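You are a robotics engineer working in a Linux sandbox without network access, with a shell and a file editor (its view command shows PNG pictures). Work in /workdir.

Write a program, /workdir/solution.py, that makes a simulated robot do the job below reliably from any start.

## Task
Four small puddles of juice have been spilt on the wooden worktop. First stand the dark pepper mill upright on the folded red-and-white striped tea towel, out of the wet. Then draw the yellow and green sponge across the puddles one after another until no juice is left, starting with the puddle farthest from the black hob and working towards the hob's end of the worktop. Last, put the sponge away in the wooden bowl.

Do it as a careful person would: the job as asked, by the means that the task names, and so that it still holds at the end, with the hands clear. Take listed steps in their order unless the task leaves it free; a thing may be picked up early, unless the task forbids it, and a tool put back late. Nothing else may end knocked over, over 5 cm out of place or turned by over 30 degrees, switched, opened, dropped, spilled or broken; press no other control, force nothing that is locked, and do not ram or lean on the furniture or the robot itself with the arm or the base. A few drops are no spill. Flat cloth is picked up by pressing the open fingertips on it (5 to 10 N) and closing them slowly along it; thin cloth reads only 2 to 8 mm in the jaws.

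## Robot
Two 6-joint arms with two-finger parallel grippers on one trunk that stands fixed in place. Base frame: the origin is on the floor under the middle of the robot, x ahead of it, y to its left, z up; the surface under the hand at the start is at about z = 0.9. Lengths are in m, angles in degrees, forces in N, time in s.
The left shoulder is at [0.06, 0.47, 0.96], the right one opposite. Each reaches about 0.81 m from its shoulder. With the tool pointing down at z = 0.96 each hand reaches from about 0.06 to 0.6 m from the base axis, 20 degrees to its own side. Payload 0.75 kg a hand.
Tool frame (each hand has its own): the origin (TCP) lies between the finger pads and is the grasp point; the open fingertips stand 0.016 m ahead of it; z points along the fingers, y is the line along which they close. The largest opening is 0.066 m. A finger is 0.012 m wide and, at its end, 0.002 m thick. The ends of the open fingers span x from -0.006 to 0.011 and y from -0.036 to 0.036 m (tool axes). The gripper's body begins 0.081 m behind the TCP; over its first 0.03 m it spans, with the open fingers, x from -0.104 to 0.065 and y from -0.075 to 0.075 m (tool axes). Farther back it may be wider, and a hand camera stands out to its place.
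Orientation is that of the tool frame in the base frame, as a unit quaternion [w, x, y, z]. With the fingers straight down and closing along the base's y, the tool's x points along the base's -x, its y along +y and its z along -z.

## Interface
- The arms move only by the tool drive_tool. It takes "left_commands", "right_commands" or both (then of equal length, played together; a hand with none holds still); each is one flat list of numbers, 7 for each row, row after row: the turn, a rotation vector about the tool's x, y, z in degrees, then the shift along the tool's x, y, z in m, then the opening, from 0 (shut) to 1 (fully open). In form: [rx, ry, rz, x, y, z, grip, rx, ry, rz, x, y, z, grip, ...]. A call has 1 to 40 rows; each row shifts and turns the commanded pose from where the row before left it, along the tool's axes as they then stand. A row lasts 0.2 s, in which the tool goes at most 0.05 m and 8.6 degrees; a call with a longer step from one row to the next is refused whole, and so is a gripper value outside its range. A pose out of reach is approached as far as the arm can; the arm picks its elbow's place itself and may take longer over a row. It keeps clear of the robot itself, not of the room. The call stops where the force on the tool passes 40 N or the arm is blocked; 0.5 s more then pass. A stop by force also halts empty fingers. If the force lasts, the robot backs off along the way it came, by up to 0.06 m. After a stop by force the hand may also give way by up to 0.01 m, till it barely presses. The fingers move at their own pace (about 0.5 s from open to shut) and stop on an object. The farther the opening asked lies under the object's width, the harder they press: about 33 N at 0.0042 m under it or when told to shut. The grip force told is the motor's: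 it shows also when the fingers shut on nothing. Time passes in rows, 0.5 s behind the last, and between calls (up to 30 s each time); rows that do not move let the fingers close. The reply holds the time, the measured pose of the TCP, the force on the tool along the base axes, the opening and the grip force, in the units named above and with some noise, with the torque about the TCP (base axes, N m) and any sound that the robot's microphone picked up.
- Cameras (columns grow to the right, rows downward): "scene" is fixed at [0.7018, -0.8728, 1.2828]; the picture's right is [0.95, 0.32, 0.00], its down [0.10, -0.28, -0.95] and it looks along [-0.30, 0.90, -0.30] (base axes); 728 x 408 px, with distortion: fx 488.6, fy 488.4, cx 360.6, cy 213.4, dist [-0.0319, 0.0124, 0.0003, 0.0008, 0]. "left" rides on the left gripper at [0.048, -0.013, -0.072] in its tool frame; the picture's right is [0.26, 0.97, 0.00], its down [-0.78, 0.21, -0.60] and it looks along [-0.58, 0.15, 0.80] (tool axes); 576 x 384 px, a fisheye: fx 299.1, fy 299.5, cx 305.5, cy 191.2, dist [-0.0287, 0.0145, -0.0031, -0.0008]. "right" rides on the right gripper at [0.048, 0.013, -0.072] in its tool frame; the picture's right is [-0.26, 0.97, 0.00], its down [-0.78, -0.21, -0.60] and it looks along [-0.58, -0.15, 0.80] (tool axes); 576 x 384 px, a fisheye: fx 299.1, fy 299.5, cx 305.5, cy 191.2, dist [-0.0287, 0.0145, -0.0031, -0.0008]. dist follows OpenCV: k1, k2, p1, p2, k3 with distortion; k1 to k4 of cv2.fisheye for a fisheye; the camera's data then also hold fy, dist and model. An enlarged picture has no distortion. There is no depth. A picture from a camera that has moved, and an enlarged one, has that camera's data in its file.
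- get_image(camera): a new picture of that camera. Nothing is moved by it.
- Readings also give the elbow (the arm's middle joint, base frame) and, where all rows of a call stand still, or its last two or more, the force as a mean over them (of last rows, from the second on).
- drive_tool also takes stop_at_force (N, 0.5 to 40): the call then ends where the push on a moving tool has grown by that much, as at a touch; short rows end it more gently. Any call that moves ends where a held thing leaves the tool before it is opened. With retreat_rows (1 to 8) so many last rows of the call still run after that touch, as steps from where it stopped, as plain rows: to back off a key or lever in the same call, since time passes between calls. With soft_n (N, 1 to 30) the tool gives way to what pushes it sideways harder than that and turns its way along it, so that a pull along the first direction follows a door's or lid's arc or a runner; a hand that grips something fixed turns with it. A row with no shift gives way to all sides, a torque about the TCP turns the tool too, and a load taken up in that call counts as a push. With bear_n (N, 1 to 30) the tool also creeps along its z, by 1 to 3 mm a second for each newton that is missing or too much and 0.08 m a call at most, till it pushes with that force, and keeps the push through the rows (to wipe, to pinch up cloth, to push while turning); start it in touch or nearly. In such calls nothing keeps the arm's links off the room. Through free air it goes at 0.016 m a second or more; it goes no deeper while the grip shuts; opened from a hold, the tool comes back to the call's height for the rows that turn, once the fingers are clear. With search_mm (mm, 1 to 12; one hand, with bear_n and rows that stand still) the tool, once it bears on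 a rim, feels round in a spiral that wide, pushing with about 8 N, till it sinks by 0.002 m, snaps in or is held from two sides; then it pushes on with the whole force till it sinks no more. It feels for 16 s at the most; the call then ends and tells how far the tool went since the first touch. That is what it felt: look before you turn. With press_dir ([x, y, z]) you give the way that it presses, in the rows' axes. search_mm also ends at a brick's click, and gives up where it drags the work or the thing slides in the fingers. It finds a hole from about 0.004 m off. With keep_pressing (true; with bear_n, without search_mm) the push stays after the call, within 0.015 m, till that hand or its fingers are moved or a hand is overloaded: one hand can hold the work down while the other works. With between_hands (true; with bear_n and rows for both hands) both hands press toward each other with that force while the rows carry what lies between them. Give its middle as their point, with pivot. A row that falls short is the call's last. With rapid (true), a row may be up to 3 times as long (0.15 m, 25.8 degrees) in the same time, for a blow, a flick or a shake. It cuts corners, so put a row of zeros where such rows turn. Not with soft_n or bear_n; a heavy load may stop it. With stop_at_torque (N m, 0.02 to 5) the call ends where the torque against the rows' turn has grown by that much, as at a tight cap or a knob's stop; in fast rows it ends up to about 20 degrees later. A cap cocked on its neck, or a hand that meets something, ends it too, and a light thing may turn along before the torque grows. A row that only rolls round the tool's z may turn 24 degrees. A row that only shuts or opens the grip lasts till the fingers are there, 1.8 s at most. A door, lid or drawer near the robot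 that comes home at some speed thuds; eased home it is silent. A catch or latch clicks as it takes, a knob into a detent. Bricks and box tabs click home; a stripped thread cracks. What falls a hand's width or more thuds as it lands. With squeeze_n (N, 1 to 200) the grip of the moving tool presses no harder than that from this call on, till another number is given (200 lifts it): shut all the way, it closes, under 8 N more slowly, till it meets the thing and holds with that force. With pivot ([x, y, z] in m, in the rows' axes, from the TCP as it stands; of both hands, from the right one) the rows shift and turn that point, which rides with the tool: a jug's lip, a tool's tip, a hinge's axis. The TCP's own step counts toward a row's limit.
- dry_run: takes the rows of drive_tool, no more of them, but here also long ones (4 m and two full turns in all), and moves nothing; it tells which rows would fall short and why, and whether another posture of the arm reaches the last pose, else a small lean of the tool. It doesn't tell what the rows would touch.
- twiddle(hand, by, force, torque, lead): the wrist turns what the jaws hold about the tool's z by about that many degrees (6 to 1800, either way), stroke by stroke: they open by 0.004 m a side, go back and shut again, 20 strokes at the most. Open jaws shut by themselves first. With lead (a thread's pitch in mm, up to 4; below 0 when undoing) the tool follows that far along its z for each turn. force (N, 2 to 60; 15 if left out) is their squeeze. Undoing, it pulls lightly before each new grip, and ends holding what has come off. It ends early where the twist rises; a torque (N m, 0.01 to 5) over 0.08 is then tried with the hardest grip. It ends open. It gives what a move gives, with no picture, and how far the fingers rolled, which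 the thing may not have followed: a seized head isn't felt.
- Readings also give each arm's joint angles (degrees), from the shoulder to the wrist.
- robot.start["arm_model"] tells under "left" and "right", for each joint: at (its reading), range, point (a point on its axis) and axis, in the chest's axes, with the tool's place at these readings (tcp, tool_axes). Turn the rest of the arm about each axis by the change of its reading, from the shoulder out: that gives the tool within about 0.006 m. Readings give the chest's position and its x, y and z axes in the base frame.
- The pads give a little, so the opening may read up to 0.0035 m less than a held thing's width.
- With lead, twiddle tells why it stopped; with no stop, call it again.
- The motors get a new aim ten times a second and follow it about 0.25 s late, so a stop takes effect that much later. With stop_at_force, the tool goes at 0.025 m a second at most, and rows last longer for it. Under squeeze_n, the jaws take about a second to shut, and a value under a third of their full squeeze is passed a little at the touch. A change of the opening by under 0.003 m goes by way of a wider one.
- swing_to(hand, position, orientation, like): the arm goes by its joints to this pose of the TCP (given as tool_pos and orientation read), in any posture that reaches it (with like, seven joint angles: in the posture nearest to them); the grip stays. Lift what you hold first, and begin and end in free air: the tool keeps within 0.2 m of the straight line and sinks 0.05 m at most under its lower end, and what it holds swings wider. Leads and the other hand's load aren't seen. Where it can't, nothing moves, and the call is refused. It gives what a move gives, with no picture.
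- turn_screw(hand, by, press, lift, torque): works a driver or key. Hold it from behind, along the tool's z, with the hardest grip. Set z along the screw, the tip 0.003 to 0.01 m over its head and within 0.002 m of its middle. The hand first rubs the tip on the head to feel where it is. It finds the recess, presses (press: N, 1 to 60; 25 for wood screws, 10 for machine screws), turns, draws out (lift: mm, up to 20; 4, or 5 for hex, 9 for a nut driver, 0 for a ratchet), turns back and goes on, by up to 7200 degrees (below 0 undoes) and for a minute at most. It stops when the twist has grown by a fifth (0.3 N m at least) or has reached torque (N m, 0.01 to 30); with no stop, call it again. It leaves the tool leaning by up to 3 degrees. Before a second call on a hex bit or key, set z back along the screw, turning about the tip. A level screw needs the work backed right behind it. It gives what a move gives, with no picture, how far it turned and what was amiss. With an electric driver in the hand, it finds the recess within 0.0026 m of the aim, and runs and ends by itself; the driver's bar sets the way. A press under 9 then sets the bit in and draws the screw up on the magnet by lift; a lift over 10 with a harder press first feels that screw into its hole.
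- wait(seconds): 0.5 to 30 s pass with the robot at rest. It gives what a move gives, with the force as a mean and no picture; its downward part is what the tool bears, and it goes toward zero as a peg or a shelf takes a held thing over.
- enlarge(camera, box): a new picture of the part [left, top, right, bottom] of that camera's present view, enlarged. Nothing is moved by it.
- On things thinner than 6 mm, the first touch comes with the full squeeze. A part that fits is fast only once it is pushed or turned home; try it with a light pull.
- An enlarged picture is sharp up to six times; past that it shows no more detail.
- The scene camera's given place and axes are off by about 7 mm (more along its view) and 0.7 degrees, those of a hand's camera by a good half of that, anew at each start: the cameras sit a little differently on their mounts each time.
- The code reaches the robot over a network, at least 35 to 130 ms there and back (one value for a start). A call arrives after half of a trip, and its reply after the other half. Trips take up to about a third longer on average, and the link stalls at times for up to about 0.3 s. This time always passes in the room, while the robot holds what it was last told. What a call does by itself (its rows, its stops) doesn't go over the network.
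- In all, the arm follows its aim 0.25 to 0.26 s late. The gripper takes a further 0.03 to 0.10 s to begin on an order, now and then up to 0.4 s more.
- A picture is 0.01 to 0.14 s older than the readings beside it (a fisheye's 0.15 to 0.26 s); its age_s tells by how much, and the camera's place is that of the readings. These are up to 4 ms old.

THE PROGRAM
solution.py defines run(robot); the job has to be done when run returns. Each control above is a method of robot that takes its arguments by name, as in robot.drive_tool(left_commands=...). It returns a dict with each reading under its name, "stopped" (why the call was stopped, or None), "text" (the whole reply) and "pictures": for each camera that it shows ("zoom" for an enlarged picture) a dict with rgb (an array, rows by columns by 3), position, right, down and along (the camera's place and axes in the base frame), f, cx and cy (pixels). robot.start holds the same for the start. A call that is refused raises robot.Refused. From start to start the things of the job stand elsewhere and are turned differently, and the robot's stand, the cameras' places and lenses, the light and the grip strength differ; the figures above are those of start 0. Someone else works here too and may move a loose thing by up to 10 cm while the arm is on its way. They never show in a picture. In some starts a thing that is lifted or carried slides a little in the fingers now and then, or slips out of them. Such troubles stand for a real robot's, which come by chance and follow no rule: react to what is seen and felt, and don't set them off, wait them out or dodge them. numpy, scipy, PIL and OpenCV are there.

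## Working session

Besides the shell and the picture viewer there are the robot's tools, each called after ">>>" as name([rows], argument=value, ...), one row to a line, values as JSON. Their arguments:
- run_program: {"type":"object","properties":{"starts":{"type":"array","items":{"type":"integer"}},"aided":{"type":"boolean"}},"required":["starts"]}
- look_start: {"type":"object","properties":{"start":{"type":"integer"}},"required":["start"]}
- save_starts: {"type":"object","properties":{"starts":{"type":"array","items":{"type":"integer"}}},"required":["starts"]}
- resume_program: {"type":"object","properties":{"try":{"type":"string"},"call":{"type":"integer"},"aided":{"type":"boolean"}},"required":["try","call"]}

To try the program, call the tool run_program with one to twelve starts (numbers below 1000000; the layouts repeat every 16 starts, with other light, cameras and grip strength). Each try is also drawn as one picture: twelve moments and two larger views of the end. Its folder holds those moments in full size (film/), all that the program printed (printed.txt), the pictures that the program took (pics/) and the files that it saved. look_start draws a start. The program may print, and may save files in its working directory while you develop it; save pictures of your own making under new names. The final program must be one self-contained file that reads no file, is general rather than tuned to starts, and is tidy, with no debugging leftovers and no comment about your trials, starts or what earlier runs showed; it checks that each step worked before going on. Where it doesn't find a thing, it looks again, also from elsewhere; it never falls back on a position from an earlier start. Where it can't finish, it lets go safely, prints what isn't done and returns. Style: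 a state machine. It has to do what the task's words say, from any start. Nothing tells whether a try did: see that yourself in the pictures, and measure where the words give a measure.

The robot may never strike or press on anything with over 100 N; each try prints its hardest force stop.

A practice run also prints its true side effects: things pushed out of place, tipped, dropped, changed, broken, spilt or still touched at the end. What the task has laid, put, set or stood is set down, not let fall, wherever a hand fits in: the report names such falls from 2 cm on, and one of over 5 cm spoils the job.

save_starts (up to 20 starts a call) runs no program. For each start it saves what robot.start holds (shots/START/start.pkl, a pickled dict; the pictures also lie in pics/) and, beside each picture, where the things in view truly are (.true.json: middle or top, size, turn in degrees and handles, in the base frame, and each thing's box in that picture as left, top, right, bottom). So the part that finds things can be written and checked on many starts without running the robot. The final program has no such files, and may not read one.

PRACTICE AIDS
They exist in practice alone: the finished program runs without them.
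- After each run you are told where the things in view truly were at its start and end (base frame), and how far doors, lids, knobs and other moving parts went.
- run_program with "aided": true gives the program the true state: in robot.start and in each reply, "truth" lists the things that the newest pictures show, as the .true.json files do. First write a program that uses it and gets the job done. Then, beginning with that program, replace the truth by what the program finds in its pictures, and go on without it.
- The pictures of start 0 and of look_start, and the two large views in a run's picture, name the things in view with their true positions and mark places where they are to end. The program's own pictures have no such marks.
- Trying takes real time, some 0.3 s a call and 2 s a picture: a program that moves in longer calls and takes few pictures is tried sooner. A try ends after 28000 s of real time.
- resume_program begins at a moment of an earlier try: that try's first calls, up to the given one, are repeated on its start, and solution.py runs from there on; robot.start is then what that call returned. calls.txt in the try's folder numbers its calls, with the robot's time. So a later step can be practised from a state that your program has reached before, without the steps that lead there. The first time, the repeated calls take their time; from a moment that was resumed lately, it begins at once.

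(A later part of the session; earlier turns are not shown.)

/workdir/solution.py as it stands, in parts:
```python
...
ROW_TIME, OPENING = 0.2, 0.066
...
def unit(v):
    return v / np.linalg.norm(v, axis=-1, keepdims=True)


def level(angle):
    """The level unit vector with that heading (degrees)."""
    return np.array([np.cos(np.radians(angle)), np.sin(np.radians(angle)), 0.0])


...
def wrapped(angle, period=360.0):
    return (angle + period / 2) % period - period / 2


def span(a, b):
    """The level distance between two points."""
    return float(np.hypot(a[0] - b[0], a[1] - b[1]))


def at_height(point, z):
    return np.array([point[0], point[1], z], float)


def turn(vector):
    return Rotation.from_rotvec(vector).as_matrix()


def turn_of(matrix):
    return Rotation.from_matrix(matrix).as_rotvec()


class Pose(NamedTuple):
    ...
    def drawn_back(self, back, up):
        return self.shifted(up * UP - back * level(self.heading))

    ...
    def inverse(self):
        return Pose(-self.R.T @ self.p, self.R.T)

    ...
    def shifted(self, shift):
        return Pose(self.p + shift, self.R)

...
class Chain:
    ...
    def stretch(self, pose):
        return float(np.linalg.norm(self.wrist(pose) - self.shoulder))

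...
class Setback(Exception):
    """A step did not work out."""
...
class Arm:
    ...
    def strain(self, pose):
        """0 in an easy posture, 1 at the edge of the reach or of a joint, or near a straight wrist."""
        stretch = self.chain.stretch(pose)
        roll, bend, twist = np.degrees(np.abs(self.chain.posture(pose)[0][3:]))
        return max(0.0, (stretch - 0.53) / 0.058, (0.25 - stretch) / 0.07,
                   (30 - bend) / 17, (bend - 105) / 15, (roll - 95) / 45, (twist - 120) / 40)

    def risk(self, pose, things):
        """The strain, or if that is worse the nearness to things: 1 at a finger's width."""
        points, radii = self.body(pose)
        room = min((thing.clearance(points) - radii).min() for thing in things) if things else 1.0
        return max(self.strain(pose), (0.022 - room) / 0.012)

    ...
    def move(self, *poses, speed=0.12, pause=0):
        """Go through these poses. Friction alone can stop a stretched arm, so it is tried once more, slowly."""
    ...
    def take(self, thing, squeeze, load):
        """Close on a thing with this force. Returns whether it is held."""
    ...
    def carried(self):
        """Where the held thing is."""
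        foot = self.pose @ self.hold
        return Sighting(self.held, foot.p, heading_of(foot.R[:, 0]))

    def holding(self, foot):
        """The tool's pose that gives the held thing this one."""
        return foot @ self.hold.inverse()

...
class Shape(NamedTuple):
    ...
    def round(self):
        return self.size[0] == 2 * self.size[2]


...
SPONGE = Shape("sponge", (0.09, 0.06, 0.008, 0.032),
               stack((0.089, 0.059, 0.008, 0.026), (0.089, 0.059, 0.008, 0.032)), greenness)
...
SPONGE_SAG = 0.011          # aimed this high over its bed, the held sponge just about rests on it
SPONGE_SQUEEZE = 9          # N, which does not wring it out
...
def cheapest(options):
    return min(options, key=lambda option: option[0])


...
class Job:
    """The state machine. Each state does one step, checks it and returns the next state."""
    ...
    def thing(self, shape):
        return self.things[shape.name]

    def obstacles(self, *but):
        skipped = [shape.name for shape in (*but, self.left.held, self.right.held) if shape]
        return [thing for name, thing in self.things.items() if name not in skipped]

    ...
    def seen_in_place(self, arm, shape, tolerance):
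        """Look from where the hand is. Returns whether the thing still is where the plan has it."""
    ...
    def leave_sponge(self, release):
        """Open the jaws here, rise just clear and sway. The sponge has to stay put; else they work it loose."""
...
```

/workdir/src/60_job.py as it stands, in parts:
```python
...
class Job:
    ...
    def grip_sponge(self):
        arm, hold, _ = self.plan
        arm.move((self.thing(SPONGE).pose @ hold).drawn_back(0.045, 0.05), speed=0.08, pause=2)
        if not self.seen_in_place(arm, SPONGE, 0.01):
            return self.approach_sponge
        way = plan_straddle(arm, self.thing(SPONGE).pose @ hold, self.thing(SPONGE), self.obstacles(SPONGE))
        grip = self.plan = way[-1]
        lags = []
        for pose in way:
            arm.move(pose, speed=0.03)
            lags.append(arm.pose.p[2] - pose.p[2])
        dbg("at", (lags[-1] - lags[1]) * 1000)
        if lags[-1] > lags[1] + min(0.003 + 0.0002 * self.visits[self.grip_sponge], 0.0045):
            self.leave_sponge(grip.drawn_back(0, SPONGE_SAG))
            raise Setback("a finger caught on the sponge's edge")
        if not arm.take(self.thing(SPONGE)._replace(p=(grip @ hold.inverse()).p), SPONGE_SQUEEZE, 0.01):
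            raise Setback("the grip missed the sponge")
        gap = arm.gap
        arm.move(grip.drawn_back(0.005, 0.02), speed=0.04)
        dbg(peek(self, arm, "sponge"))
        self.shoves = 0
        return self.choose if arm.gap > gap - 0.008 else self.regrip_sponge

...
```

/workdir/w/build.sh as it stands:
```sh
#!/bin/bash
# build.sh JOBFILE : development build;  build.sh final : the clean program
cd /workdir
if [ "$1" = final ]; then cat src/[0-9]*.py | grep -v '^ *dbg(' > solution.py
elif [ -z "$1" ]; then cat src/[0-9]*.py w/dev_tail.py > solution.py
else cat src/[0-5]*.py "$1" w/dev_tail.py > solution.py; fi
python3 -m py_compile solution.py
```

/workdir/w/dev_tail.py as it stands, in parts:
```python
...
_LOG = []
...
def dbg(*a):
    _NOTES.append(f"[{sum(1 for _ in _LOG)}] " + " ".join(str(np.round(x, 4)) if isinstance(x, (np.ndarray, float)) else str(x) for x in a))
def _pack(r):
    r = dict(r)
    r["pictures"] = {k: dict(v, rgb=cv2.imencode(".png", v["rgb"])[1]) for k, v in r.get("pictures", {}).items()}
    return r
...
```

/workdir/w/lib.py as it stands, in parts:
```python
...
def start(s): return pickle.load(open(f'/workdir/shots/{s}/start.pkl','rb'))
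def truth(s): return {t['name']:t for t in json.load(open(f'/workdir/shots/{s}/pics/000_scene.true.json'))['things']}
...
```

```bash
cd /workdir; diff w/final_v3.py w/final_v4.py; diff w/final_v2.py w/final_v3.py
```

```text
757a758,761
> def brown_or_sponge(view):
>     return np.maximum(brownness(view), grown(green_or_yellow(view), 2))
> 
> 
829a834
> FILLED_BOWL = BOWL._replace(colour=brown_or_sponge)
1109,1110c1114,1115
<     The hand rolls so that one fingertip gets down beside the sponge first. That one pushes the sponge
<     along while the hand rolls back, which leaves all the play to the other as it passes the edge.
---
>     The hand rolls so that one fingertip gets down beside the sponge first, at its middle if the arm reaches.
>     That one pushes the sponge along while the hand rolls back, which leaves all the play to the other.
1111a1117,1120
>     entry = grip.drawn_back(-0.009, 0)
>     if arm.strain(entry) > 0.9:
>         entry = grip
> 
1114c1123
<         way = [Pose(at_height((grip @ tip).p + nudge * across, sponge.p[2] + sponge.shape.height + height),
---
>         way = [Pose(at_height((entry @ tip).p + nudge * across, sponge.p[2] + sponge.shape.height + height),
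1117,1119c1126,1128
<                                            (0.0, -0.006, 11), (0.0058, -0.007, 0))]
<         return (max(0.8 - 0.1 * side, *(arm.risk(pose, things) for pose in way)),
<                 way + [grip.shifted(0.004 * across)])
---
>                                            (0.004, -0.006, 11), (0.0098, -0.007, 0))]
>         way.append(grip.shifted(0.008 * across))
>         return max(0.8 - 0.1 * side, *(arm.risk(pose, things) for pose in way)), way
1394,1395c1403,1406
<     def over_bowl(self):
<         return self.thing(BOWL).beside(self.right.carried().p) < -0.04
---
>     def at_bowl(self):
>         """Whether the sponge is held over the bowl, or was last there."""
>         sponge = self.right.carried() if self.right.held else self.thing(SPONGE)
>         return self.thing(BOWL).beside(sponge.p) < -0.04
1409,1410d1419
<         if not self.right.held:
<             return self.approach_sponge
1412,1413c1421,1424
<             return self.wipe
<         return self.release_sponge if self.over_bowl() else self.carry_sponge
---
>             return self.wipe if self.right.held else self.approach_sponge
>         if self.at_bowl():
>             return self.release_sponge if self.right.held else self.check_sponge
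>         return self.carry_sponge if self.right.held else self.approach_sponge
1613c1624
<         self.look_for(BOWL, self.left)
---
>         self.look_for(FILLED_BOWL, self.left)
1652c1663
<             if self.right.held and not self.over_bowl():
---
>             if self.right.held and not self.at_bowl():
1041c1041
< SPONGE_DROP = 0.021         # let go this high over its bed, it sinks out of the jaws that it all but fills
---
> SPONGE_SAG = 0.011          # aimed this high over its bed, the held sponge just about rests on it
1084c1084,1087
<     """Cost and pose of each way to hold the sponge across its width, given how far it has to be put out."""
---
>     """Cost and pose of each way to hold the sponge across its width, given how far it has to be put out.
> 
>     It all but fills the open jaws; gripped well behind its middle, its own weight tips it out of them.
>     """
1087c1090
<     for tilt, offset in product((38, 46, 54), (0.008, 0.015, 0.022)):
---
>     for tilt, offset in product((38, 46, 54), (0.015, 0.022)):
1196c1199
<     """The pose from which the sponge drops onto its bed in the bowl, with room under the open hand."""
---
>     """The pose that lays the sponge on its bed in the bowl, with room under the open hand."""
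1203,1204c1206,1207
<         pose = pose.shifted(bowl.p + (0.037 + SPONGE_DROP) * UP - middle)
<         hand = pose.place(arm.HAND) - bowl.p - SPONGE_DROP / 2 * UP
---
>         pose = pose.shifted(bowl.p + (0.037 + SPONGE_SAG) * UP - middle)
>         hand = pose.place(arm.HAND) - bowl.p
1206c1209
<         return max(arm.strain(pose), 0.6, (0.019 - room) / 0.011) + steeper / 60 + abs(swing) / 300, pose
---
>         return max(arm.strain(pose), 0.6, (0.021 - room) / 0.011) + steeper / 60 + abs(swing) / 300, pose
1362c1365
<         bed = release.drawn_back(0, -SPONGE_DROP)
---
>         bed = release.drawn_back(0, -SPONGE_SAG)
1388c1391
<         self.leave_sponge(self.plan.drawn_back(0, SPONGE_DROP))
---
>         self.leave_sponge(self.plan.drawn_back(0, SPONGE_SAG))
1545c1548
<             self.leave_sponge(grip.drawn_back(0, SPONGE_DROP))
---
>             self.leave_sponge(grip.drawn_back(0, SPONGE_SAG))
```

```bash
cd /workdir; cat w/entry.py; cat w/stick_b.py | head -80
```

```text
# ---- entry experiment (development only)
_rng = np.random.default_rng()
def _truth(job):
    t = job.robot.truth["sponge"]; return np.array(t["centre"])
def grip_sponge(self):
    arm, hold, _ = self.plan
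    arm.move((self.thing(SPONGE).pose @ hold).drawn_back(0.045, 0.05), speed=0.08, pause=2)
    if not self.seen_in_place(arm, SPONGE, 0.01):
        return self.approach_sponge
    way = plan_straddle(arm, self.thing(SPONGE).pose @ hold, self.thing(SPONGE), self.obstacles(SPONGE))
    grip = self.plan = way[-1]
    across = unit(at_height(way[2].p - way[1].p, 0)); across = grip.R[:, 1] * np.sign(across @ grip.R[:, 1])
    lags, log = [], []
    c0 = _truth(self)
    for i, pose in enumerate(way):
        arm.move(pose, speed=0.03)
        d = _truth(self) - c0
        if i: log.append(f"[{(arm.pose.p - pose.p) @ across * 1000:.1f} {(arm.pose.p - pose.p)[2] * 1000:.1f} > {d @ across * 1000:.0f} {d[2] * 1000:.0f}]")
        lags.append(arm.pose.p[2] - pose.p[2])
    dbg("ENTRY", "TIPPED" if d[2] > 0.0015 else "clean", round((lags[-1] - lags[1]) * 1000, 1), round(grip.heading), round(grip.tilt), round(float(across @ grip.R[:, 1])), *log)
    if self.visits[self.grip_sponge] >= 10:
        return None
    if lags[-1] > lags[1] + 0.0035:
        self.leave_sponge()
        raise Setback("a finger caught on the sponge's edge")
    if not arm.take(self.thing(SPONGE)._replace(p=(grip @ hold.inverse()).p), SPONGE_SQUEEZE, 0.01):
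        return None
    arm.move(grip.drawn_back(0.005, 0.02), speed=0.04)
    point = np.array([_rng.uniform(0.5, 0.56), _rng.uniform(-0.1, 0.0), TOP])
    while self.thing(BOWL).beside(point) < 0.11: point[1] += 0.01
    self.plan = arm.holding(Sighting(SPONGE, point, bearing(arm, point) + _rng.uniform(-25, 15)).pose)
    return self.regrip_sponge
Job.grip_sponge = grip_sponge
_survey = Job.survey
def survey(self):
    nxt = _survey(self); self.mill_done = True
    return nxt
Job.survey = survey

# ---- release experiment (development only)
import json
_rng = np.random.default_rng()
def _truth(job):
    t = job.robot.truth["sponge"]; c = np.array(t["corners"])
    e = [c[1] - c[0], c[2] - c[1]]; e = max(e, key=np.linalg.norm)
    return np.array(t["centre"]), heading_of(e), t["top_z"]
def _grip(self, tilt, offset, height, squeeze=9):
    arm = self.right
    for k in range(6):
        arm.let_go()
        c, yaw, top = _truth(self)
        sponge = Sighting(SPONGE, c - 0.016 * UP, yaw)
        radial = bearing(arm, sponge.p); along = radial + wrapped(yaw - radial, 180)
        g = Pose.aimed(sponge.p + height * UP - offset * level(along), along, tilt)
        hold = sponge.pose.inverse() @ g
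        arm.move(g.drawn_back(0.035, 0.05), speed=0.1, pause=2)
        found = find(SPONGE, [self.hand_view(arm)], sponge.p, 0.02, sponge.p[2])
        if found and span(found.p, sponge.p) < 0.01: sponge = found._replace(yaw=yaw + wrapped(found.yaw - yaw, 180))
        self.things["sponge"] = sponge
        way = plan_straddle(arm, sponge.pose @ hold, sponge, [])
        across = unit((way[3].p - way[1].p) * [1, 1, 0]); across = np.sign((way[-1].p - (sponge.pose @ hold).p) @ g.R[:, 1]) * g.R[:, 1]
        trace = []
        for w in way[:-1]:
            arm.move(w, speed=0.03); cc, _, tt = _truth(self)
            trace.append([round(1000 * float((cc - c) @ across), 1), round(1000 * (tt - top)), round(1000 * float((arm.pose.p - w.p) @ across), 1), round(1000 * float(arm.pose.p[2] - w.p[2]), 1)])
        c1, yaw1, _ = _truth(self)
        arm.move(way[-1], speed=0.03)
        c2, yaw2, top2 = _truth(self)
        self.info = dict(twist=round(abs(wrapped(yaw1 - yaw, 180)), 1), dragged=round(float((c2 - c) @ level(along)), 4))
        dbg("ENT", json.dumps(dict(self.info, trace=trace, seen=round(1000 * float((sponge.p - c) @ across), 1), side=int(np.sign(across @ g.R[:, 1])), enter=PUSH, tilt=tilt, caught=bool(top2 >= top + 0.005))))
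        if top2 < top + 0.005 and arm.take(sponge._replace(p=(way[-1] @ hold.inverse()).p), squeeze, 0.01): return way[-1]
        dbg("REL entry-caught", top, top2)
        arm.let_go(); arm.move(way[-1].drawn_back(0, 0.035), speed=0.04)
def _loosen(self, rest, where):
    arm = self.right
    for k in range(10):
        if not _riding(self, rest): return True
        name = _rng.choice(list(LOOSEN))
        arm.move(rest, speed=0.04); LOOSEN[name](arm, rest, _rng.choice([-1, 1])); arm.move(rest, rest.drawn_back(0, 0.032), speed=0.04)
        dbg("LOOSEN", where + name, "STUCK" if _riding(self, rest) else "free")
def _riding(self, rest):
    arm = self.right; c, _, top = _truth(self)
    if top - c[2] < 0.022 and c[2] < (0.9395 if self.thing(BOWL).beside(c) < 0 else 0.9175): return False
    here = arm.true(arm.aim)
    arm.move(here.shifted(0.008 * here.R[:, 1]), speed=0.04); a = _truth(self)[0]
    arm.move(here.shifted(-0.008 * here.R[:, 1]), speed=0.04); b = _truth(self)[0]
    arm.move(here, speed=0.04)
    return span(a, b) > 0.0025
def cycle(self):
    arm = self.right
    self.n = getattr(self, "n", 0) + 1
    if self.n > CYCLES: return None
    self.visits.clear(); self.setbacks.clear()
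    P = params()
    globals()["PUSH"] = P["enter"]
    if self.n == 1: P["tilt"] = 54
    if _truth(self)[2] > 0.937: dbg("REL abort"); return None
    grip = _grip(self, P["tilt"], P["offset"], P["height"], P["squeeze"])
    if not grip: return None
    g0 = arm.gap
    point = np.array([_rng.uniform(0.52, 0.58), _rng.uniform(-0.08, 0.0), TOP])
    while self.thing(BOWL).beside(point) < 0.14: point[1] += 0.01
    goal = arm.holding(Sighting(SPONGE, point, bearing(arm, point) + _rng.uniform(-15, 10)).pose)
    a, b = goal.shifted(0.04 * goal.R[:, 1] - P["press"] * UP), goal.shifted(-0.04 * goal.R[:, 1] - P["press"] * UP)
    arm.follow(arm.line([grip.drawn_back(0, 0.02), goal.drawn_back(0, 0.025)], 0.1))
    pose = goal.drawn_back(0, P["above"])
    arm.move(pose, speed=0.04, pause=1)
    c0, _, t0 = _truth(self); gap = arm.gap; lag = arm.pose.p[2] - pose.p[2]
    arm.let_go()
    c1, _, t1 = _truth(self)
    clear = goal.drawn_back(0, 0.033)
    arm.follow([clear], 2) if P["exit"] == "quick" else arm.move(clear, speed=0.04)
    c2, _, t2 = _truth(self)
    stuck = t2 > 0.936
    dbg("REL", "STUCK" if stuck else "free", json.dumps(dict(P, g0=g0, gap=gap, lag=round(lag, 4), z0=c0[2], pitch=round(t0 - c0[2], 3), fell=round(c0[2] - c1[2], 3),
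        overlap=round(0.932 - pose.place((0.011, 0, 0.016))[2] - lag, 4), z=[c0[2], c1[2], c2[2]], top=[t0, t1, t2])))
    for k in range(8):
        if _truth(self)[2] < 0.936: return self.cycle
```

```bash
cd /workdir; cat > w/entry2.py <<'EOF'
# ---- entry experiment with the real states (development only)
import json
_rng = np.random.default_rng()
def _truth(job):
    t = job.robot.truth["sponge"]; return np.array(t["centre"]), t["top_z"]
def straddle(arm, grip, sponge, things, ahead, push, last):
    entry = grip.drawn_back(-ahead, 0)
    if arm.strain(entry) > 0.9:
        entry = grip
    def option(side):
        tip, across = Pose(np.array([0.011, -side * OPENING / 2, 0.016]), np.eye(3)), side * grip.R[:, 1]
        way = [Pose(at_height((entry @ tip).p + nudge * across, sponge.p[2] + sponge.shape.height + height),
                    turn(np.radians(side * roll) * level(grip.heading)) @ grip.R) @ tip.inverse()
               for nudge, height, roll in ((-0.004, 0.01, 13), (-0.004, -0.005, 13),
                                           (push, -0.006, 11), (0.0058 + push, -0.007, 0))]
        way.append(grip.shifted((0.0058 + push + last) * across))
        return max(0.8 - 0.1 * side, *(arm.risk(pose, things) for pose in way)), way
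    return cheapest(option(side) for side in (1, -1))[1], float(span(entry.p, grip.p))
def grip_sponge(self):
    arm, hold, _ = self.plan
    arm.move((self.thing(SPONGE).pose @ hold).drawn_back(0.045, 0.05), speed=0.08, pause=2)
    if not self.seen_in_place(arm, SPONGE, 0.01):
        return self.approach_sponge
    self.n = getattr(self, "n", 0) + 1
    self.home = getattr(self, "home", self.thing(SPONGE))
    self.visits.clear(); self.setbacks.clear()
    ahead, push, last = VARIANTS[(self.n - 1) % len(VARIANTS)]
    way, ahead = straddle(arm, self.thing(SPONGE).pose @ hold, self.thing(SPONGE), self.obstacles(SPONGE), ahead, push, last)
    grip = self.plan = way[-1]
    across = unit(at_height(way[3].p - way[1].p, 0)); across = grip.R[:, 1] * np.sign((grip.p - (self.thing(SPONGE).pose @ hold).p) @ grip.R[:, 1])
    lags, tops, moved, rolls, side = [], [], [], [], []
    c0, t0 = _truth(self)
    for pose in way:
        arm.move(pose, speed=0.03)
        c, t = _truth(self)
        lags.append(round(1000 * float(arm.pose.p[2] - pose.p[2]), 1)); tops.append(round(1000 * (t - t0))); moved.append(round(1000 * float((c - c0) @ across), 1))
        rolls.append(round(float(np.degrees(turn_of(arm.pose.R @ pose.R.T) @ level(grip.heading))), 2))
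        side.append(round(1000 * float((arm.pose.p - pose.p) @ across), 1))
    caught = tops[-1] >= 5
    took = not caught and arm.take(self.thing(SPONGE)._replace(p=(grip @ hold.inverse()).p), SPONGE_SQUEEZE, 0.01)
    dbg("ENT", json.dumps(dict(ahead=round(ahead, 4), push=push, last=last, caught=bool(caught), rise=round(lags[-1] - lags[1], 1), lags=lags, tops=tops, moved=moved, rolls=rolls, side=side,
        sgn=int(np.sign(across @ grip.R[:, 1])), gap=arm.gap, tilt=round(float(grip.tilt)), strain=round(float(arm.strain(grip)), 2), stretch=round(float(arm.chain.stretch(grip)), 3))))
    if self.n >= CYCLES:
        return None
    if not took:
        self.leave_sponge(grip.drawn_back(0, SPONGE_SAG))
        raise Setback("a finger caught on the sponge's edge")
    arm.move(grip.drawn_back(0.005, 0.02), speed=0.04)
    self.plan = arm.holding(self.home._replace(yaw=arm.carried().yaw + wrapped(self.home.yaw - arm.carried().yaw, 180) + _rng.uniform(-4, 4)).pose)
    return self.regrip_sponge
Job.grip_sponge = grip_sponge
_survey = Job.survey
def survey(self):
    nxt = _survey(self); self.mill_done = True
    return nxt
Job.survey = survey
EOF
cat > w/var1.py <<'EOF'
CYCLES = 9
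VARIANTS = [(0.009, 0.004, -0.0018), (0.0, 0.004, -0.0018), (0.0, 0.004, 0.001)]
EOF
cat > w/bent.sh <<'EOF'
#!/bin/bash
cd /workdir; cat src/[0-9]*.py w/$1 w/entry2.py w/dev_tail.py | sed 's/    _pickle.dump(dict(start.*/    pass/; s/_LOG.append((name, k, _pack(r)))/_LOG.append(0)/' > solution.py; python3 -m py_compile solution.py
EOF
chmod +x w/bent.sh; w/bent.sh var1.py
```

```text
(no output)
```

>>> run_program(starts=[70007,512006,512007,512001], aided=true)

```text
start 70007: the program ran to its end; ended at 347 s after 235 calls; force stops 0; side effects: sponge is still touched; picture: runs/066_start70007/film.png
truly, at the start (base frame, m): pepper mill middle [0.582, 0.222, 0.937], turned -40.0 degrees; folded tea towel middle [0.423, 0.383, 0.908], turned 159.0 degrees; sponge middle [0.577, -0.051, 0.916]; wooden bowl middle [0.585, -0.23, 0.931], turned -90.0 degrees
truly, at the end (base frame, m): pepper mill middle [0.582, 0.222, 0.937], turned -40.0 degrees; folded tea towel middle [0.423, 0.383, 0.908], turned 159.0 degrees; sponge middle [0.555, -0.017, 0.916]; wooden bowl middle [0.585, -0.23, 0.931], turned -90.0 degrees; head of the pepper mill middle [0.582, 0.222, 1.004], turned to 0.0 degrees (shut 0.0, open 360.0); faceted glass middle [0.672, 0.263, 0.948], turned -40.0 degrees; big steel bowl of curd cheese middle [0.823, 0.143, 0.942], turned -90.0 degrees; tied bunch of rosemary middle [0.659, 0.273, 1.055], turned -89.0 degrees; front white chopping board middle [0.843, -0.275, 0.904], turned -90.0 degrees; steel bowl of chopped herbs middle [0.94, -0.081, 0.935], turned -90.0 degrees; tablespoon in the cheese middle [0.903, 0.219, 0.966], turned -144.0 degrees
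truly, parts that move: head of the pepper mill turns from 0 (shut) to 360 (open) degrees: 0 at the start, 0 to 0 on the way, 0 at the end; kitchen scale tare button slides from 0 (shut) to 2 (open) mm: -0 at the start, -0 to -0 on the way, -0 at the end
Not done: not all juice is wiped up; the sponge is not in the bowl.

start 512006: the program ran to its end; ended at 376 s after 260 calls; force stops 0; side effects: sponge is still touched; picture: runs/066_start512006/film.png
truly, at the start (base frame, m): pepper mill middle [0.632, 0.172, 0.937], turned -40.0 degrees; folded tea towel middle [0.355, 0.323, 0.908], turned -15.0 degrees; sponge middle [0.64, 0.052, 0.916]; wooden bowl middle [0.618, -0.358, 0.931], turned -88.0 degrees
truly, at the end (base frame, m): pepper mill middle [0.632, 0.172, 0.937], turned -40.0 degrees; folded tea towel middle [0.355, 0.323, 0.908], turned -15.0 degrees; sponge middle [0.591, -0.042, 0.916]; wooden bowl middle [0.618, -0.358, 0.931], turned -88.0 degrees; top of the pepper mill middle [0.632, 0.172, 0.972], turned -40.0 degrees; head of the pepper mill middle [0.632, 0.172, 1.004], turned to 0.0 degrees (shut 0.0, open 360.0); faceted glass middle [0.722, 0.213, 0.948], turned -40.0 degrees; big steel bowl of curd cheese middle [0.873, 0.094, 0.942], turned -90.0 degrees; tied bunch of rosemary middle [0.709, 0.223, 1.055], turned -89.0 degrees; front white chopping board middle [0.893, -0.325, 0.904], turned -90.0 degrees; steel bowl of chopped herbs middle [0.99, -0.131, 0.935], turned -90.0 degrees; tablespoon in the cheese middle [0.953, 0.17, 0.966], turned -144.0 degrees
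truly, parts that move: head of the pepper mill turns from 0 (shut) to 360 (open) degrees: 0 at the start, 0 to 0 on the way, 0 at the end; kitchen scale tare button slides from 0 (shut) to 2 (open) mm: -0 at the start, -0 to -0 on the way, -0 at the end
Not done: not all juice is wiped up; the sponge is not in the bowl.

start 512007: the program ran to its end; ended at 337 s after 235 calls; force stops 0; side effects: sponge is still touched; picture: runs/066_start512007/film.png
truly, at the start (base frame, m): pepper mill middle [0.582, 0.222, 0.937], turned -40.0 degrees; folded tea towel middle [0.423, 0.383, 0.908], turned 159.0 degrees; sponge middle [0.577, -0.051, 0.916]; wooden bowl middle [0.585, -0.23, 0.931], turned -90.0 degrees
truly, at the end (base frame, m): pepper mill middle [0.582, 0.222, 0.937], turned -40.0 degrees; folded tea towel middle [0.423, 0.383, 0.908], turned 159.0 degrees; sponge middle [0.549, -0.011, 0.916]; wooden bowl middle [0.585, -0.23, 0.931], turned -90.0 degrees; head of the pepper mill middle [0.582, 0.222, 1.004], turned to 0.0 degrees (shut 0.0, open 360.0); faceted glass middle [0.672, 0.263, 0.948], turned -40.0 degrees; big steel bowl of curd cheese middle [0.823, 0.143, 0.942], turned -90.0 degrees; tied bunch of rosemary middle [0.659, 0.273, 1.055], turned -89.0 degrees; front white chopping board middle [0.843, -0.275, 0.904], turned -90.0 degrees; steel bowl of chopped herbs middle [0.94, -0.081, 0.935], turned -90.0 degrees; tablespoon in the cheese middle [0.903, 0.219, 0.966], turned -144.0 degrees
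truly, parts that move: head of the pepper mill turns from 0 (shut) to 360 (open) degrees: 0 at the start, 0 to 0 on the way, 0 at the end; kitchen scale tare button slides from 0 (shut) to 2 (open) mm: -0 at the start, -0 to -0 on the way, -0 at the end
Not done: not all juice is wiped up; the sponge is not in the bowl.

start 512001: the program ran to its end; ended at 338 s after 223 calls; force stops 0; side effects: sponge is still touched; picture: runs/066_start512001/film.png
truly, at the start (base frame, m): pepper mill middle [0.632, 0.172, 0.937], turned -40.0 degrees; folded tea towel middle [0.466, 0.298, 0.908], turned -144.0 degrees; sponge middle [0.607, -0.064, 0.916]; wooden bowl middle [0.625, -0.279, 0.931], turned 102.0 degrees
truly, at the end (base frame, m): pepper mill middle [0.632, 0.172, 0.937], turned -40.0 degrees; folded tea towel middle [0.466, 0.298, 0.908], turned -144.0 degrees; sponge middle [0.61, -0.063, 0.916]; wooden bowl middle [0.625, -0.279, 0.931], turned 102.0 degrees; top of the pepper mill middle [0.632, 0.172, 0.972], turned -40.0 degrees; head of the pepper mill middle [0.632, 0.172, 1.004], turned to 0.0 degrees (shut 0.0, open 360.0); faceted glass middle [0.722, 0.213, 0.948], turned -40.0 degrees; big steel bowl of curd cheese middle [0.873, 0.094, 0.942], turned -90.0 degrees; tied bunch of rosemary middle [0.709, 0.223, 1.055], turned -89.0 degrees; front white chopping board middle [0.893, -0.325, 0.904], turned -90.0 degrees; steel bowl of chopped herbs middle [0.99, -0.131, 0.935], turned -90.0 degrees; tablespoon in the cheese middle [0.953, 0.17, 0.966], turned -144.0 degrees
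truly, parts that move: head of the pepper mill turns from 0 (shut) to 360 (open) degrees: 0 at the start, 0 to 0 on the way, 0 at the end; kitchen scale tare button slides from 0 (shut) to 2 (open) mm: -0 at the start, -0 to -0 on the way, -0 at the end
Not done: not all juice is wiped up; the sponge is not in the bowl.
```

```bash
cd /workdir; cp w/final_v4.py solution.py; cat > w/ent2.py <<'EOF'
import glob,json,sys
for f in sorted(sum((glob.glob(f'/workdir/runs/{p}*/notes.txt') for p in sys.argv[1:]),[])):
    print(f.split('/')[-2])
    for l in open(f):
        if ' ENT {' in l:
            r=json.loads(l.split(None,2)[2])
            print('  ',r['ahead'],r['push'],r['last'],'CAUGHT' if r['caught'] else 'clean ','rise',r['rise'],r['lags'],'top',r['tops'],'mv',r['moved'],'roll',r['rolls'][1:],'sd',r['side'][2:],r['sgn'],r['tilt'],r['strain'],r['gap'])
EOF
python3 w/ent2.py 066
```

```text
066_start512001
   0.009 0.004 -0.0018 clean  rise 2.6 [-2.2, -2.7, -2.0, -0.7, -0.1] top [0, 0, 0, 0, 0] mv [0.0, 0.0, 1.0, 7.0, 7.1] roll [-0.23, -0.27, -0.34, 0.07] sd [-0.8, -0.0, 0.1] 1 46 0.56 0.0418
   0.0 0.004 -0.0018 clean  rise 0.1 [-4.0, -2.9, -1.6, -2.5, -2.8] top [0, 0, 0, 0, 0] mv [0.0, 0.0, 1.0, 7.0, 7.0] roll [0.06, 0.24, 0.3, -0.09] sd [-0.3, 0.4, 0.2] 1 54 0.56 0.0472
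   0.0 0.004 0.001 clean  rise 0.0 [-1.9, -2.8, -1.8, -1.6, -2.8] top [0, 0, 0, 0, 0] mv [0.0, 0.0, 1.0, 7.0, 7.0] roll [0.17, 0.34, 0.18, -0.05] sd [-0.2, 0.4, -0.3] 1 54 0.56 0.0476
   0.009 0.004 -0.0018 clean  rise 2.6 [-0.7, -3.0, -1.3, -1.3, -0.4] top [0, 0, 0, 0, 0] mv [0.0, 0.0, 1.0, 6.0, 6.0] roll [-0.19, 0.23, 0.18, 0.2] sd [0.2, -0.7, 0.1] 1 54 0.56 0.0436
   0.0 0.004 -0.0018 clean  rise -0.6 [0.0, -2.8, -0.4, -0.0, -3.4] top [0, 0, 0, 0, 0] mv [0.0, 0.0, 0.0, 6.0, 6.0] roll [-0.24, -0.05, -0.2, -0.06] sd [-0.6, -0.5, -0.2] 1 46 0.62 0.047
   0.0 0.004 0.001 clean  rise 3.0 [-0.2, -1.9, -0.1, -0.1, 1.1] top [0, 0, 0, 0, 1] mv [0.0, 0.0, 0.0, 5.9, 5.9] roll [-0.02, 0.14, -0.17, -0.28] sd [-0.3, -0.5, -0.8] 1 46 0.6 0.0473
   0.009 0.004 -0.0018 clean  rise 3.1 [-1.4, -3.4, -1.7, -0.8, -0.3] top [0, 0, 0, 0, 0] mv [0.0, 0.0, 0.0, 5.1, 6.1] roll [0.06, -0.21, -0.41, -0.01] sd [-0.9, -1.3, 0.2] 1 46 0.65 0.0434
   0.0 0.004 -0.0018 clean  rise -0.8 [-0.7, -3.4, -0.2, -1.1, -4.2] top [0, 0, 0, 0, 0] mv [0.0, 0.0, 0.0, 4.9, 4.9] roll [-0.04, -0.62, -0.24, -0.21] sd [-0.4, -1.4, -0.8] 1 46 0.71 0.0474
   0.0 0.004 0.001 clean  rise 2.4 [-1.0, -3.6, -0.4, -1.1, -1.2] top [0, 0, 0, 0, 2] mv [0.0, 0.0, 0.0, 5.0, 5.0] roll [-0.08, -0.36, -0.48, -0.27] sd [-1.1, -0.7, -1.8] 1 46 0.74 0.0473
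066_start512006
   0.009 0.004 -0.0018 clean  rise 4.1 [-1.9, -3.4, -1.8, -1.6, 0.7] top [0, 0, 0, 0, 0] mv [0.0, 0.0, 1.4, 7.2, 7.2] roll [0.12, 0.43, 0.05, 0.13] sd [0.7, 0.5, 1.4] -1 38 0.48 0.0403
   0.0 0.004 -0.0018 clean  rise 3.3 [-2.0, -7.0, -0.3, 0.0, -3.7] top [0, 0, 0, 0, 0] mv [0.0, 0.0, 3.3, 8.8, 8.8] roll [0.09, -0.38, -0.41, -0.03] sd [-1.0, -0.6, 0.0] 1 38 0.29 0.0458
   0.0 0.004 0.001 clean  rise 8.0 [-2.2, -8.3, -0.5, -0.1, -0.3] top [0, 0, 0, 0, 2] mv [0.0, 0.0, 2.8, 8.4, 9.0] roll [0.22, -0.21, -0.07, -0.11] sd [-1.8, -0.9, -1.5] 1 38 0.31 0.047
   0.009 0.004 -0.0018 clean  rise 5.8 [-2.2, -4.8, -0.6, -0.1, 1.0] top [0, 0, 0, 0, 0] mv [0.0, 0.0, 2.8, 9.0, 9.8] roll [0.1, -0.08, -0.51, -0.1] sd [-1.9, -1.3, -0.9] 1 38 0.27 0.0396
   0.0 0.004 -0.0018 clean  rise 1.8 [-3.0, -4.8, -0.4, -0.1, -3.0] top [0, 0, 3, 2, 0] mv [0.0, 0.0, 3.3, 8.9, 10.8] roll [0.04, -0.5, -0.12, -0.01] sd [-1.1, -0.5, 0.0] 1 38 0.32 0.0459
   0.0 0.004 0.001 clean  rise 3.3 [-2.8, -4.8, 0.1, -0.3, -1.5] top [0, 0, 0, 0, 2] mv [0.0, 0.0, 1.4, 8.0, 7.4] roll [-0.06, -0.69, -0.38, -0.32] sd [-2.0, -1.0, -1.4] 1 38 0.35 0.045
   0.009 0.004 -0.0018 clean  rise 6.1 [-2.4, -5.9, -1.6, -0.6, 0.2] top [0, 0, 1, 0, 0] mv [0.0, 0.0, 3.5, 9.9, 9.9] roll [0.06, -0.15, -0.23, -0.07] sd [-1.0, -0.6, -0.2] 1 38 0.32 0.0404
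   0.0 0.004 -0.0018 clean  rise 2.2 [-2.3, -5.6, -1.1, -0.0, -3.4] top [0, 0, 3, 2, 0] mv [0.0, 0.0, 4.2, 10.4, 11.0] roll [0.07, -0.36, -0.17, 0.14] sd [-0.5, 0.4, 0.5] 1 38 0.3 0.0459
   0.0 0.004 0.001 clean  rise -2.0 [-2.4, -3.6, -2.5, -1.9, -5.6] top [0, 0, 0, 0, 0] mv [0.0, 0.0, 1.4, 6.2, 7.1] roll [0.13, 0.23, -0.08, 0.19] sd [0.6, 0.4, 0.8] -1 38 0.54 0.0472
066_start512007
   0.009 0.004 -0.0018 clean  rise 4.1 [-1.7, -4.5, -4.6, 0.4, -0.4] top [0, 0, 0, 3, 0] mv [0.0, 0.0, 2.1, 8.5, 9.9] roll [0.22, 0.01, -0.18, 0.17] sd [-1.3, -0.3, 0.9] 1 46 0.35 0.0436
   0.0 0.004 -0.0018 clean  rise 0.2 [-1.6, -4.4, -6.3, -0.9, -4.2] top [0, 0, 0, 1, 0] mv [0.0, 0.0, 3.0, 9.6, 10.3] roll [0.17, 0.12, -0.08, -0.04] sd [-0.4, -0.3, 0.4] 1 46 0.28 0.0471
   0.0 0.004 0.001 clean  rise 0.6 [-1.4, -3.9, -5.8, -0.9, -3.3] top [0, 0, 0, 2, 0] mv [0.0, 0.0, 1.6, 8.9, 10.4] roll [0.23, -0.12, -0.18, -0.18] sd [-1.4, -0.0, 0.1] 1 46 0.28 0.0474
   0.009 0.004 -0.0018 clean  rise 4.1 [-3.0, -4.0, -6.8, -5.1, 0.1] top [0, 0, 0, 0, 0] mv [0.0, 0.0, 2.8, 8.5, 8.5] roll [-0.22, 0.04, -0.19, -0.08] sd [-0.3, -0.3, 0.8] 1 46 0.32 0.0437
   0.0 0.004 -0.0018 clean  rise -0.4 [-0.7, -3.5, -5.1, 0.9, -3.9] top [0, 0, 0, 3, 0] mv [0.0, 0.0, 2.8, 8.5, 9.9] roll [0.11, 0.15, 0.05, 0.06] sd [-0.2, 0.2, 1.3] 1 46 0.35 0.0476
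   0.0 0.004 0.001 clean  rise 0.2 [-2.6, -4.1, -5.3, -2.0, -3.9] top [0, 0, 0, 1, 0] mv [0.0, 0.0, 2.2, 8.8, 9.6] roll [0.17, -0.02, -0.04, -0.1] sd [-1.0, -0.3, -0.7] 1 46 0.27 0.0474
   0.009 0.004 -0.0018 clean  rise 6.6 [-1.9, -4.8, -6.4, -4.3, 1.8] top [0, 0, 0, 1, 0] mv [0.0, 0.0, 3.6, 10.0, 9.2] roll [0.25, -0.17, -0.13, -0.14] sd [0.3, 0.8, 1.0] 1 46 0.35 0.0436
   0.0 0.004 -0.0018 clean  rise 0.2 [-2.2, -3.9, -7.7, -4.8, -3.7] top [0, 0, 0, 1, 0] mv [0.0, 0.0, 2.8, 10.1, 10.1] roll [0.38, 0.05, -0.2, -0.27] sd [-0.5, 0.5, 0.5] 1 46 0.34 0.047
   0.0 0.004 0.001 clean  rise -0.3 [-2.5, -3.7, -3.6, -3.9, -4.0] top [0, 0, 0, 0, 0] mv [0.0, 0.0, 4.3, 10.1, 10.1] roll [-0.03, -0.03, 0.03, 0.02] sd [0.2, 0.1, -0.4] 1 46 0.3 0.0473
066_start70007
   0.009 0.004 -0.0018 clean  rise 3.3 [-2.1, -3.3, -1.6, 1.2, 0.0] top [0, 0, 0, 1, 0] mv [0.0, 0.0, 0.7, 7.1, 7.8] roll [0.22, 0.05, -0.27, 0.31] sd [-2.1, -1.3, -0.4] 1 46 0.34 0.0439
   0.0 0.004 -0.0018 clean  rise 2.9 [-1.1, -3.1, -0.1, -0.1, -0.2] top [0, 0, 0, 0, 4] mv [0.0, 0.0, 0.0, 6.4, 5.6] roll [0.04, -0.18, 0.04, 0.03] sd [-1.6, -1.4, -1.1] 1 46 0.32 0.0481
   0.0 0.004 0.001 clean  rise 0.9 [-1.1, -3.1, -4.1, -3.2, -2.2] top [0, 0, 0, 0, 0] mv [0.0, 0.0, 0.0, 6.4, 7.1] roll [0.1, -0.15, -0.0, -0.22] sd [-2.1, -1.7, -2.3] 1 46 0.32 0.0486
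   0.009 0.004 -0.0018 clean  rise 4.2 [-1.5, -3.5, 0.1, 0.6, 0.7] top [0, 0, 0, 0, 0] mv [0.0, 0.0, 0.0, 6.4, 7.1] roll [0.08, -0.33, -0.38, 0.05] sd [-2.4, -1.7, -1.1] 1 46 0.3 0.0438
   0.0 0.004 -0.0018 clean  rise 0.9 [-1.1, -3.5, -4.7, -3.9, -2.6] top [0, 0, 0, 0, 0] mv [0.0, 0.0, 0.0, 6.5, 6.5] roll [-0.02, -0.05, 0.25, 0.08] sd [-2.4, -1.7, -1.3] 1 46 0.33 0.0479
   0.0 0.004 0.001 clean  rise 0.9 [-1.2, -3.0, 0.9, 2.3, -2.1] top [0, 0, 0, 0, 0] mv [0.0, 0.0, 0.0, 6.4, 7.1] roll [-0.08, -0.04, 0.14, -0.16] sd [-2.0, -2.2, -1.8] 1 46 0.29 0.0482
   0.009 0.004 -0.0018 clean  rise 4.2 [-0.9, -2.7, -5.0, -4.6, 1.5] top [0, 0, 0, 0, 0] mv [0.0, 0.0, 0.8, 7.2, 6.4] roll [0.01, 0.18, -0.14, 0.01] sd [-2.2, -1.7, -1.3] 1 46 0.31 0.0432
   0.0 0.004 -0.0018 clean  rise 0.0 [-1.0, -3.2, -5.1, -0.7, -3.2] top [0, 0, 0, 0, 0] mv [0.0, 0.0, 0.6, 6.6, 7.4] roll [0.02, -0.17, 0.04, -0.13] sd [-1.3, -1.1, -0.7] 1 46 0.29 0.047
   0.0 0.004 0.001 clean  rise 0.8 [-0.7, -2.7, -3.4, -2.2, -1.9] top [0, 0, 0, 0, 0] mv [0.0, 0.0, 1.4, 7.2, 7.2] roll [0.01, -0.01, -0.14, -0.11] sd [-1.4, -1.6, -1.8] 1 46 0.29 0.0469
```

```bash
cd /workdir; python3 - <<'EOF'
import glob,json,numpy as np
R=[dict(json.loads(l.split(None,2)[2]),f=f) for f in glob.glob('/workdir/runs/06[34]*/notes.txt') for l in open(f) if ' ENT {' in l]
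print(len(R))
for r in R:
    if r['caught'] and 'trace' in r: print(r)
EOF
grep -h "ENTRY" runs/*/notes.txt | awk '{print $3,$4,$(NF-3)}' | sort | awk '{a[$1]=a[$1]" "$2"/"$3} END{for(k in a) print k,a[k]}'; grep -h -B1 "SETBACK a finger" runs/0[3-6]*/notes.txt | grep " at " | head -40
```

```text
293
{'twist': 0.8, 'dragged': -0.0025, 'trace': [[0.0, 0, 0.6, -2.1], [0.0, 0, -0.1, -2.3], [0.0, 0, 0.8, -4.5], [4.2, 10, -0.2, -3.6]], 'seen': 0.3, 'side': 1, 'enter': 0.0, 'tilt': 38, 'caught': True, 'f': '/workdir/runs/064_start400/notes.txt'}
{'twist': 1.8, 'dragged': -0.0034, 'trace': [[0.0, 0, -1.2, -2.0], [0.0, 0, -1.7, -4.7], [0.0, 0, -1.2, -7.0], [5.0, 11, -1.6, -0.5]], 'seen': -1.6, 'side': 1, 'enter': 0.0, 'tilt': 46, 'caught': True, 'f': '/workdir/runs/064_start1031/notes.txt'}
{'twist': 0.5, 'dragged': -0.0031, 'trace': [[0.0, 0, 1.0, -1.8], [0.0, 0, -0.2, -4.0], [0.0, 0, -0.1, -6.5], [5.0, 11, -0.5, -2.7]], 'seen': -2.0, 'side': 1, 'enter': 0.0, 'tilt': 54, 'caught': True, 'f': '/workdir/runs/064_start70007/notes.txt'}
{'twist': 0.5, 'dragged': -0.003, 'trace': [[0.0, 0, -0.4, -1.9], [0.0, 0, -1.7, -3.2], [0.0, 0, -1.0, -3.7], [5.0, 10, -1.0, -1.2]], 'seen': -1.6, 'side': 1, 'enter': 0.0, 'tilt': 46, 'caught': True, 'f': '/workdir/runs/064_start70007/notes.txt'}
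{'twist': 2.7, 'dragged': -0.0026, 'trace': [[0.0, 0, -0.0, 0.1], [0.0, 0, -1.3, -2.1], [0.0, 0, -0.9, -5.4], [3.6, 9, -1.0, 0.8]], 'seen': -2.5, 'side': 1, 'enter': 0.0, 'tilt': 46, 'caught': True, 'f': '/workdir/runs/064_start70007/notes.txt'}
{'twist': 0.5, 'dragged': -0.0008, 'trace': [[0.0, 0, -1.1, -1.2], [0.0, 0, -2.1, -2.5], [0.0, 0, 0.5, 0.7], [2.8, 9, -0.0, 0.6]], 'seen': 2.6, 'side': 1, 'enter': 0.0, 'tilt': 54, 'caught': True, 'f': '/workdir/runs/064_start300/notes.txt'}
{'twist': 0.0, 'dragged': -0.0034, 'trace': [[0.0, 0, -1.0, -0.5], [0.0, 0, -3.6, -2.8], [0.0, 0, -0.8, -2.8], [5.8, 15, 0.1, -1.6]], 'seen': 3.0, 'side': 1, 'enter': 0.0, 'tilt': 46, 'caught': True, 'f': '/workdir/runs/064_start300/notes.txt'}
{'twist': 0.0, 'dragged': -0.0013, 'trace': [[0.0, 0, 0.2, -2.1], [0.0, 0, -1.5, -3.0], [0.0, 0, -1.4, -6.1], [5.0, 14, -0.1, -2.8]], 'seen': 2.9, 'side': 1, 'enter': 0.0, 'tilt': 46, 'caught': True, 'f': '/workdir/runs/064_start300/notes.txt'}
{'twist': 0.0, 'dragged': -0.0025, 'trace': [[0.0, 0, -0.5, -2.0], [0.0, 0, -2.7, -2.9], [0.0, 0, -0.4, -3.9], [3.6, 7, -1.4, 0.0]], 'seen': 3.6, 'side': 1, 'enter': 0.0, 'tilt': 46, 'caught': True, 'f': '/workdir/runs/064_start300/notes.txt'}
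{'twist': 0.1, 'dragged': -0.0018, 'trace': [[0.0, 0, -1.1, -1.0], [0.0, 0, -3.0, -4.0], [0.0, 0, -0.5, -0.6], [2.8, 7, -1.2, 0.6]], 'seen': 3.0, 'side': 1, 'enter': 0.0, 'tilt': 46, 'caught': True, 'f': '/workdir/runs/064_start300/notes.txt'}
TIPPED  2.1/0.3 2.8/2.3 3.1/1.7 3.3/1.1 4.0/1.7 4.3/1.6 4.5/3.1 4.6/0.5
clean  -0.1/-0.6 -0.1/-0.8 -0.1/-1.6 -0.1/-2.1 -0.1/-2.6 -0.1/-2.9 -0.2/-1.9 -0.2/-2.0 -0.2/-2.1 -0.2/-3.0 -0.3/-1.3 -0.3/-1.9 -0.3/-3.4 -0.4/-2.9 -0.4/-3.2 -0.5/-2.3 -0.5/-3.1 -0.6/-4.0 -0.6/-4.2 -0.7/-2.9 -0.7/-3.1 -0.7/-4.2 -0.8/-3.3 -0.8/-4.7 -0.8/-4.9 -0.9/-3.5 -1.0/-1.2 0.0/-1.7 0.0/-2.9 0.0/-4.1 0.1/-0.4 0.1/-0.7 0.1/-1.1 0.1/-2.0 0.1/-2.3 0.1/-3.4 0.1/-3.5 0.2/-0.2 0.2/-1.7 0.2/-1.8 0.2/-2.3 0.2/-3.2 0.3/-1.1 0.3/-2.5 0.3/-2.6 0.3/-2.7 0.3/-3.1 0.4/-0.2 0.4/-0.5 0.4/-1.1 0.4/-2.7 0.5/-2.2 0.5/0.8 0.6/-1.8 0.6/-2.6 0.7/-0.2 0.7/-1.6 0.7/-1.7 0.7/-1.9 0.7/-2.7 0.7/-2.7 0.7/-2.9 0.7/-2.9 0.8/-0.1 0.8/-1.8 0.8/-2.1 0.9/-0.3 0.9/-0.4 0.9/-0.4 0.9/1.2 1.1/-0.9 1.1/-3.2 1.2/-1.7 1.2/-1.8 1.2/-2.5 1.3/-2.9 1.4/-1.3 1.4/-1.5 1.4/-1.8 1.5/0.2 1.5/2.0 1.6/0.7 1.7/-1.8 1.7/-2.1 1.8/-2.7 1.9/-1.3 2.1/1.4 2.1/2.5 2.2/1.6 2.3/3.5 2.7/2.1 3.1/1.2 3.2/1.8 3.4/1.3 3.5/2.1 3.5/3.1 3.7/3.0 3.9/1.3 3.9/3.4 4.2/1.3 4.2/3.2 4.4/1.8 4.4/2.1 4.5/2.5 4.6/1.5 4.6/2.8 4.7/1.6 4.8/4.0 5.0/2.5 5.1/1.7 5.5/1.8 5.9/4.0
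69  54/4
25  54/1 54/3 54/4 54/5
57  54/9
15  46/3 46/6
17  54/1 54/2 54/3 54/3 54/3 54/5
46  46/3 46/4 46/8
22  54/5
31  54/3 54/5
62  46/1 46/3 46/3 46/4
44  38/2 46/0
58  46/2
19  46/2
20  46/2 46/3 54/2 54/4 54/4
56  46/6 54/10 54/10 54/4 54/9
26  46/3 46/3 54/4
40  46/1 46/3 46/4 46/4 46/6
43  46/4 46/5 46/9
14  54/4
35  46/1 46/1 46/2
59  38/4 46/7
63  46/4 46/4
50  46/4 46/8
53  38/0 46/5
37  46/1
41  46/2
12  54/3
32  46/3
61  54/4 54/4
76  54/2
48  46/3 46/5
52  46/3 46/5
29  46/4 46/4
42  46/3 46/4 46/4
-10  54/3
21  46/4 54/4
60  46/2 54/1
39  46/4
47  46/3 46/4
24  46/5 54/2 54/2
38  46/2 46/4 54/2
45  46/3 46/4
54  38/2 46/3 54/0 54/4
30  46/2 46/2 54/3
34  38/3 46/3
70  54/3
28  46/3 54/1 54/3
49  46/2 46/3 46/3 46/6
18  46/4 54/10 54/3 54/3 54/3 54/4 54/4
27  54/1
```

```bash
cd /workdir; python3 - <<'EOF'
p='src/55_plan.py'; s=open(p).read()
old=s[s.index('    The hand rolls so that one fingertip gets down'):s.index('    def option(side):\n        tip, across')]
new='''    The hand rolls so that one fingertip gets down beside the sponge first. That one pushes the sponge
    along while the hand rolls back, which leaves all the play to the other as it passes the edge.
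    """
'''
s=s.replace(old,new).replace('(entry @ tip)','(grip @ tip)')
open(p,'w').write(s)
p='src/60_job.py'; s=open(p).read()
old='''        if lags[-1] > lags[1] + min(0.003 + 0.0002 * self.visits[self.grip_sponge], 0.0045):
            self.leave_sponge(grip.drawn_back(0, SPONGE_SAG))
            raise Setback("a finger caught on the sponge's edge")
'''
new='''        caught = "a finger caught on the sponge's edge"
        if lags[-1] - max(lags[1], -0.004) > 0.0032 + 0.0004 * self.setbacks[caught]:    # the hand is borne up
            self.leave_sponge(grip.drawn_back(0, SPONGE_SAG))
            raise Setback(caught)
'''
assert old in s
open(p,'w').write(s.replace(old,new))
EOF
w/build.sh final; python3 w/lint.py; cp solution.py w/final_v5.py; diff w/final_v4.py solution.py; md5sum solution.py
```

```text
blank runs [] trailing ws 0
1114,1115c1114,1115
<     The hand rolls so that one fingertip gets down beside the sponge first, at its middle if the arm reaches.
<     That one pushes the sponge along while the hand rolls back, which leaves all the play to the other.
---
>     The hand rolls so that one fingertip gets down beside the sponge first. That one pushes the sponge
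>     along while the hand rolls back, which leaves all the play to the other as it passes the edge.
1117,1120d1116
<     entry = grip.drawn_back(-0.009, 0)
<     if arm.strain(entry) > 0.9:
<         entry = grip
< 
1123c1119
<         way = [Pose(at_height((entry @ tip).p + nudge * across, sponge.p[2] + sponge.shape.height + height),
---
>         way = [Pose(at_height((grip @ tip).p + nudge * across, sponge.p[2] + sponge.shape.height + height),
1558c1554,1555
<         if lags[-1] > lags[1] + min(0.003 + 0.0002 * self.visits[self.grip_sponge], 0.0045):
---
>         caught = "a finger caught on the sponge's edge"
>         if lags[-1] - max(lags[1], -0.004) > 0.0032 + 0.0004 * self.setbacks[caught]:    # the hand is borne up
1560c1557
<             raise Setback("a finger caught on the sponge's edge")
---
>             raise Setback(caught)
0fe8d2176053bc801613a3f6346de27e  solution.py
```

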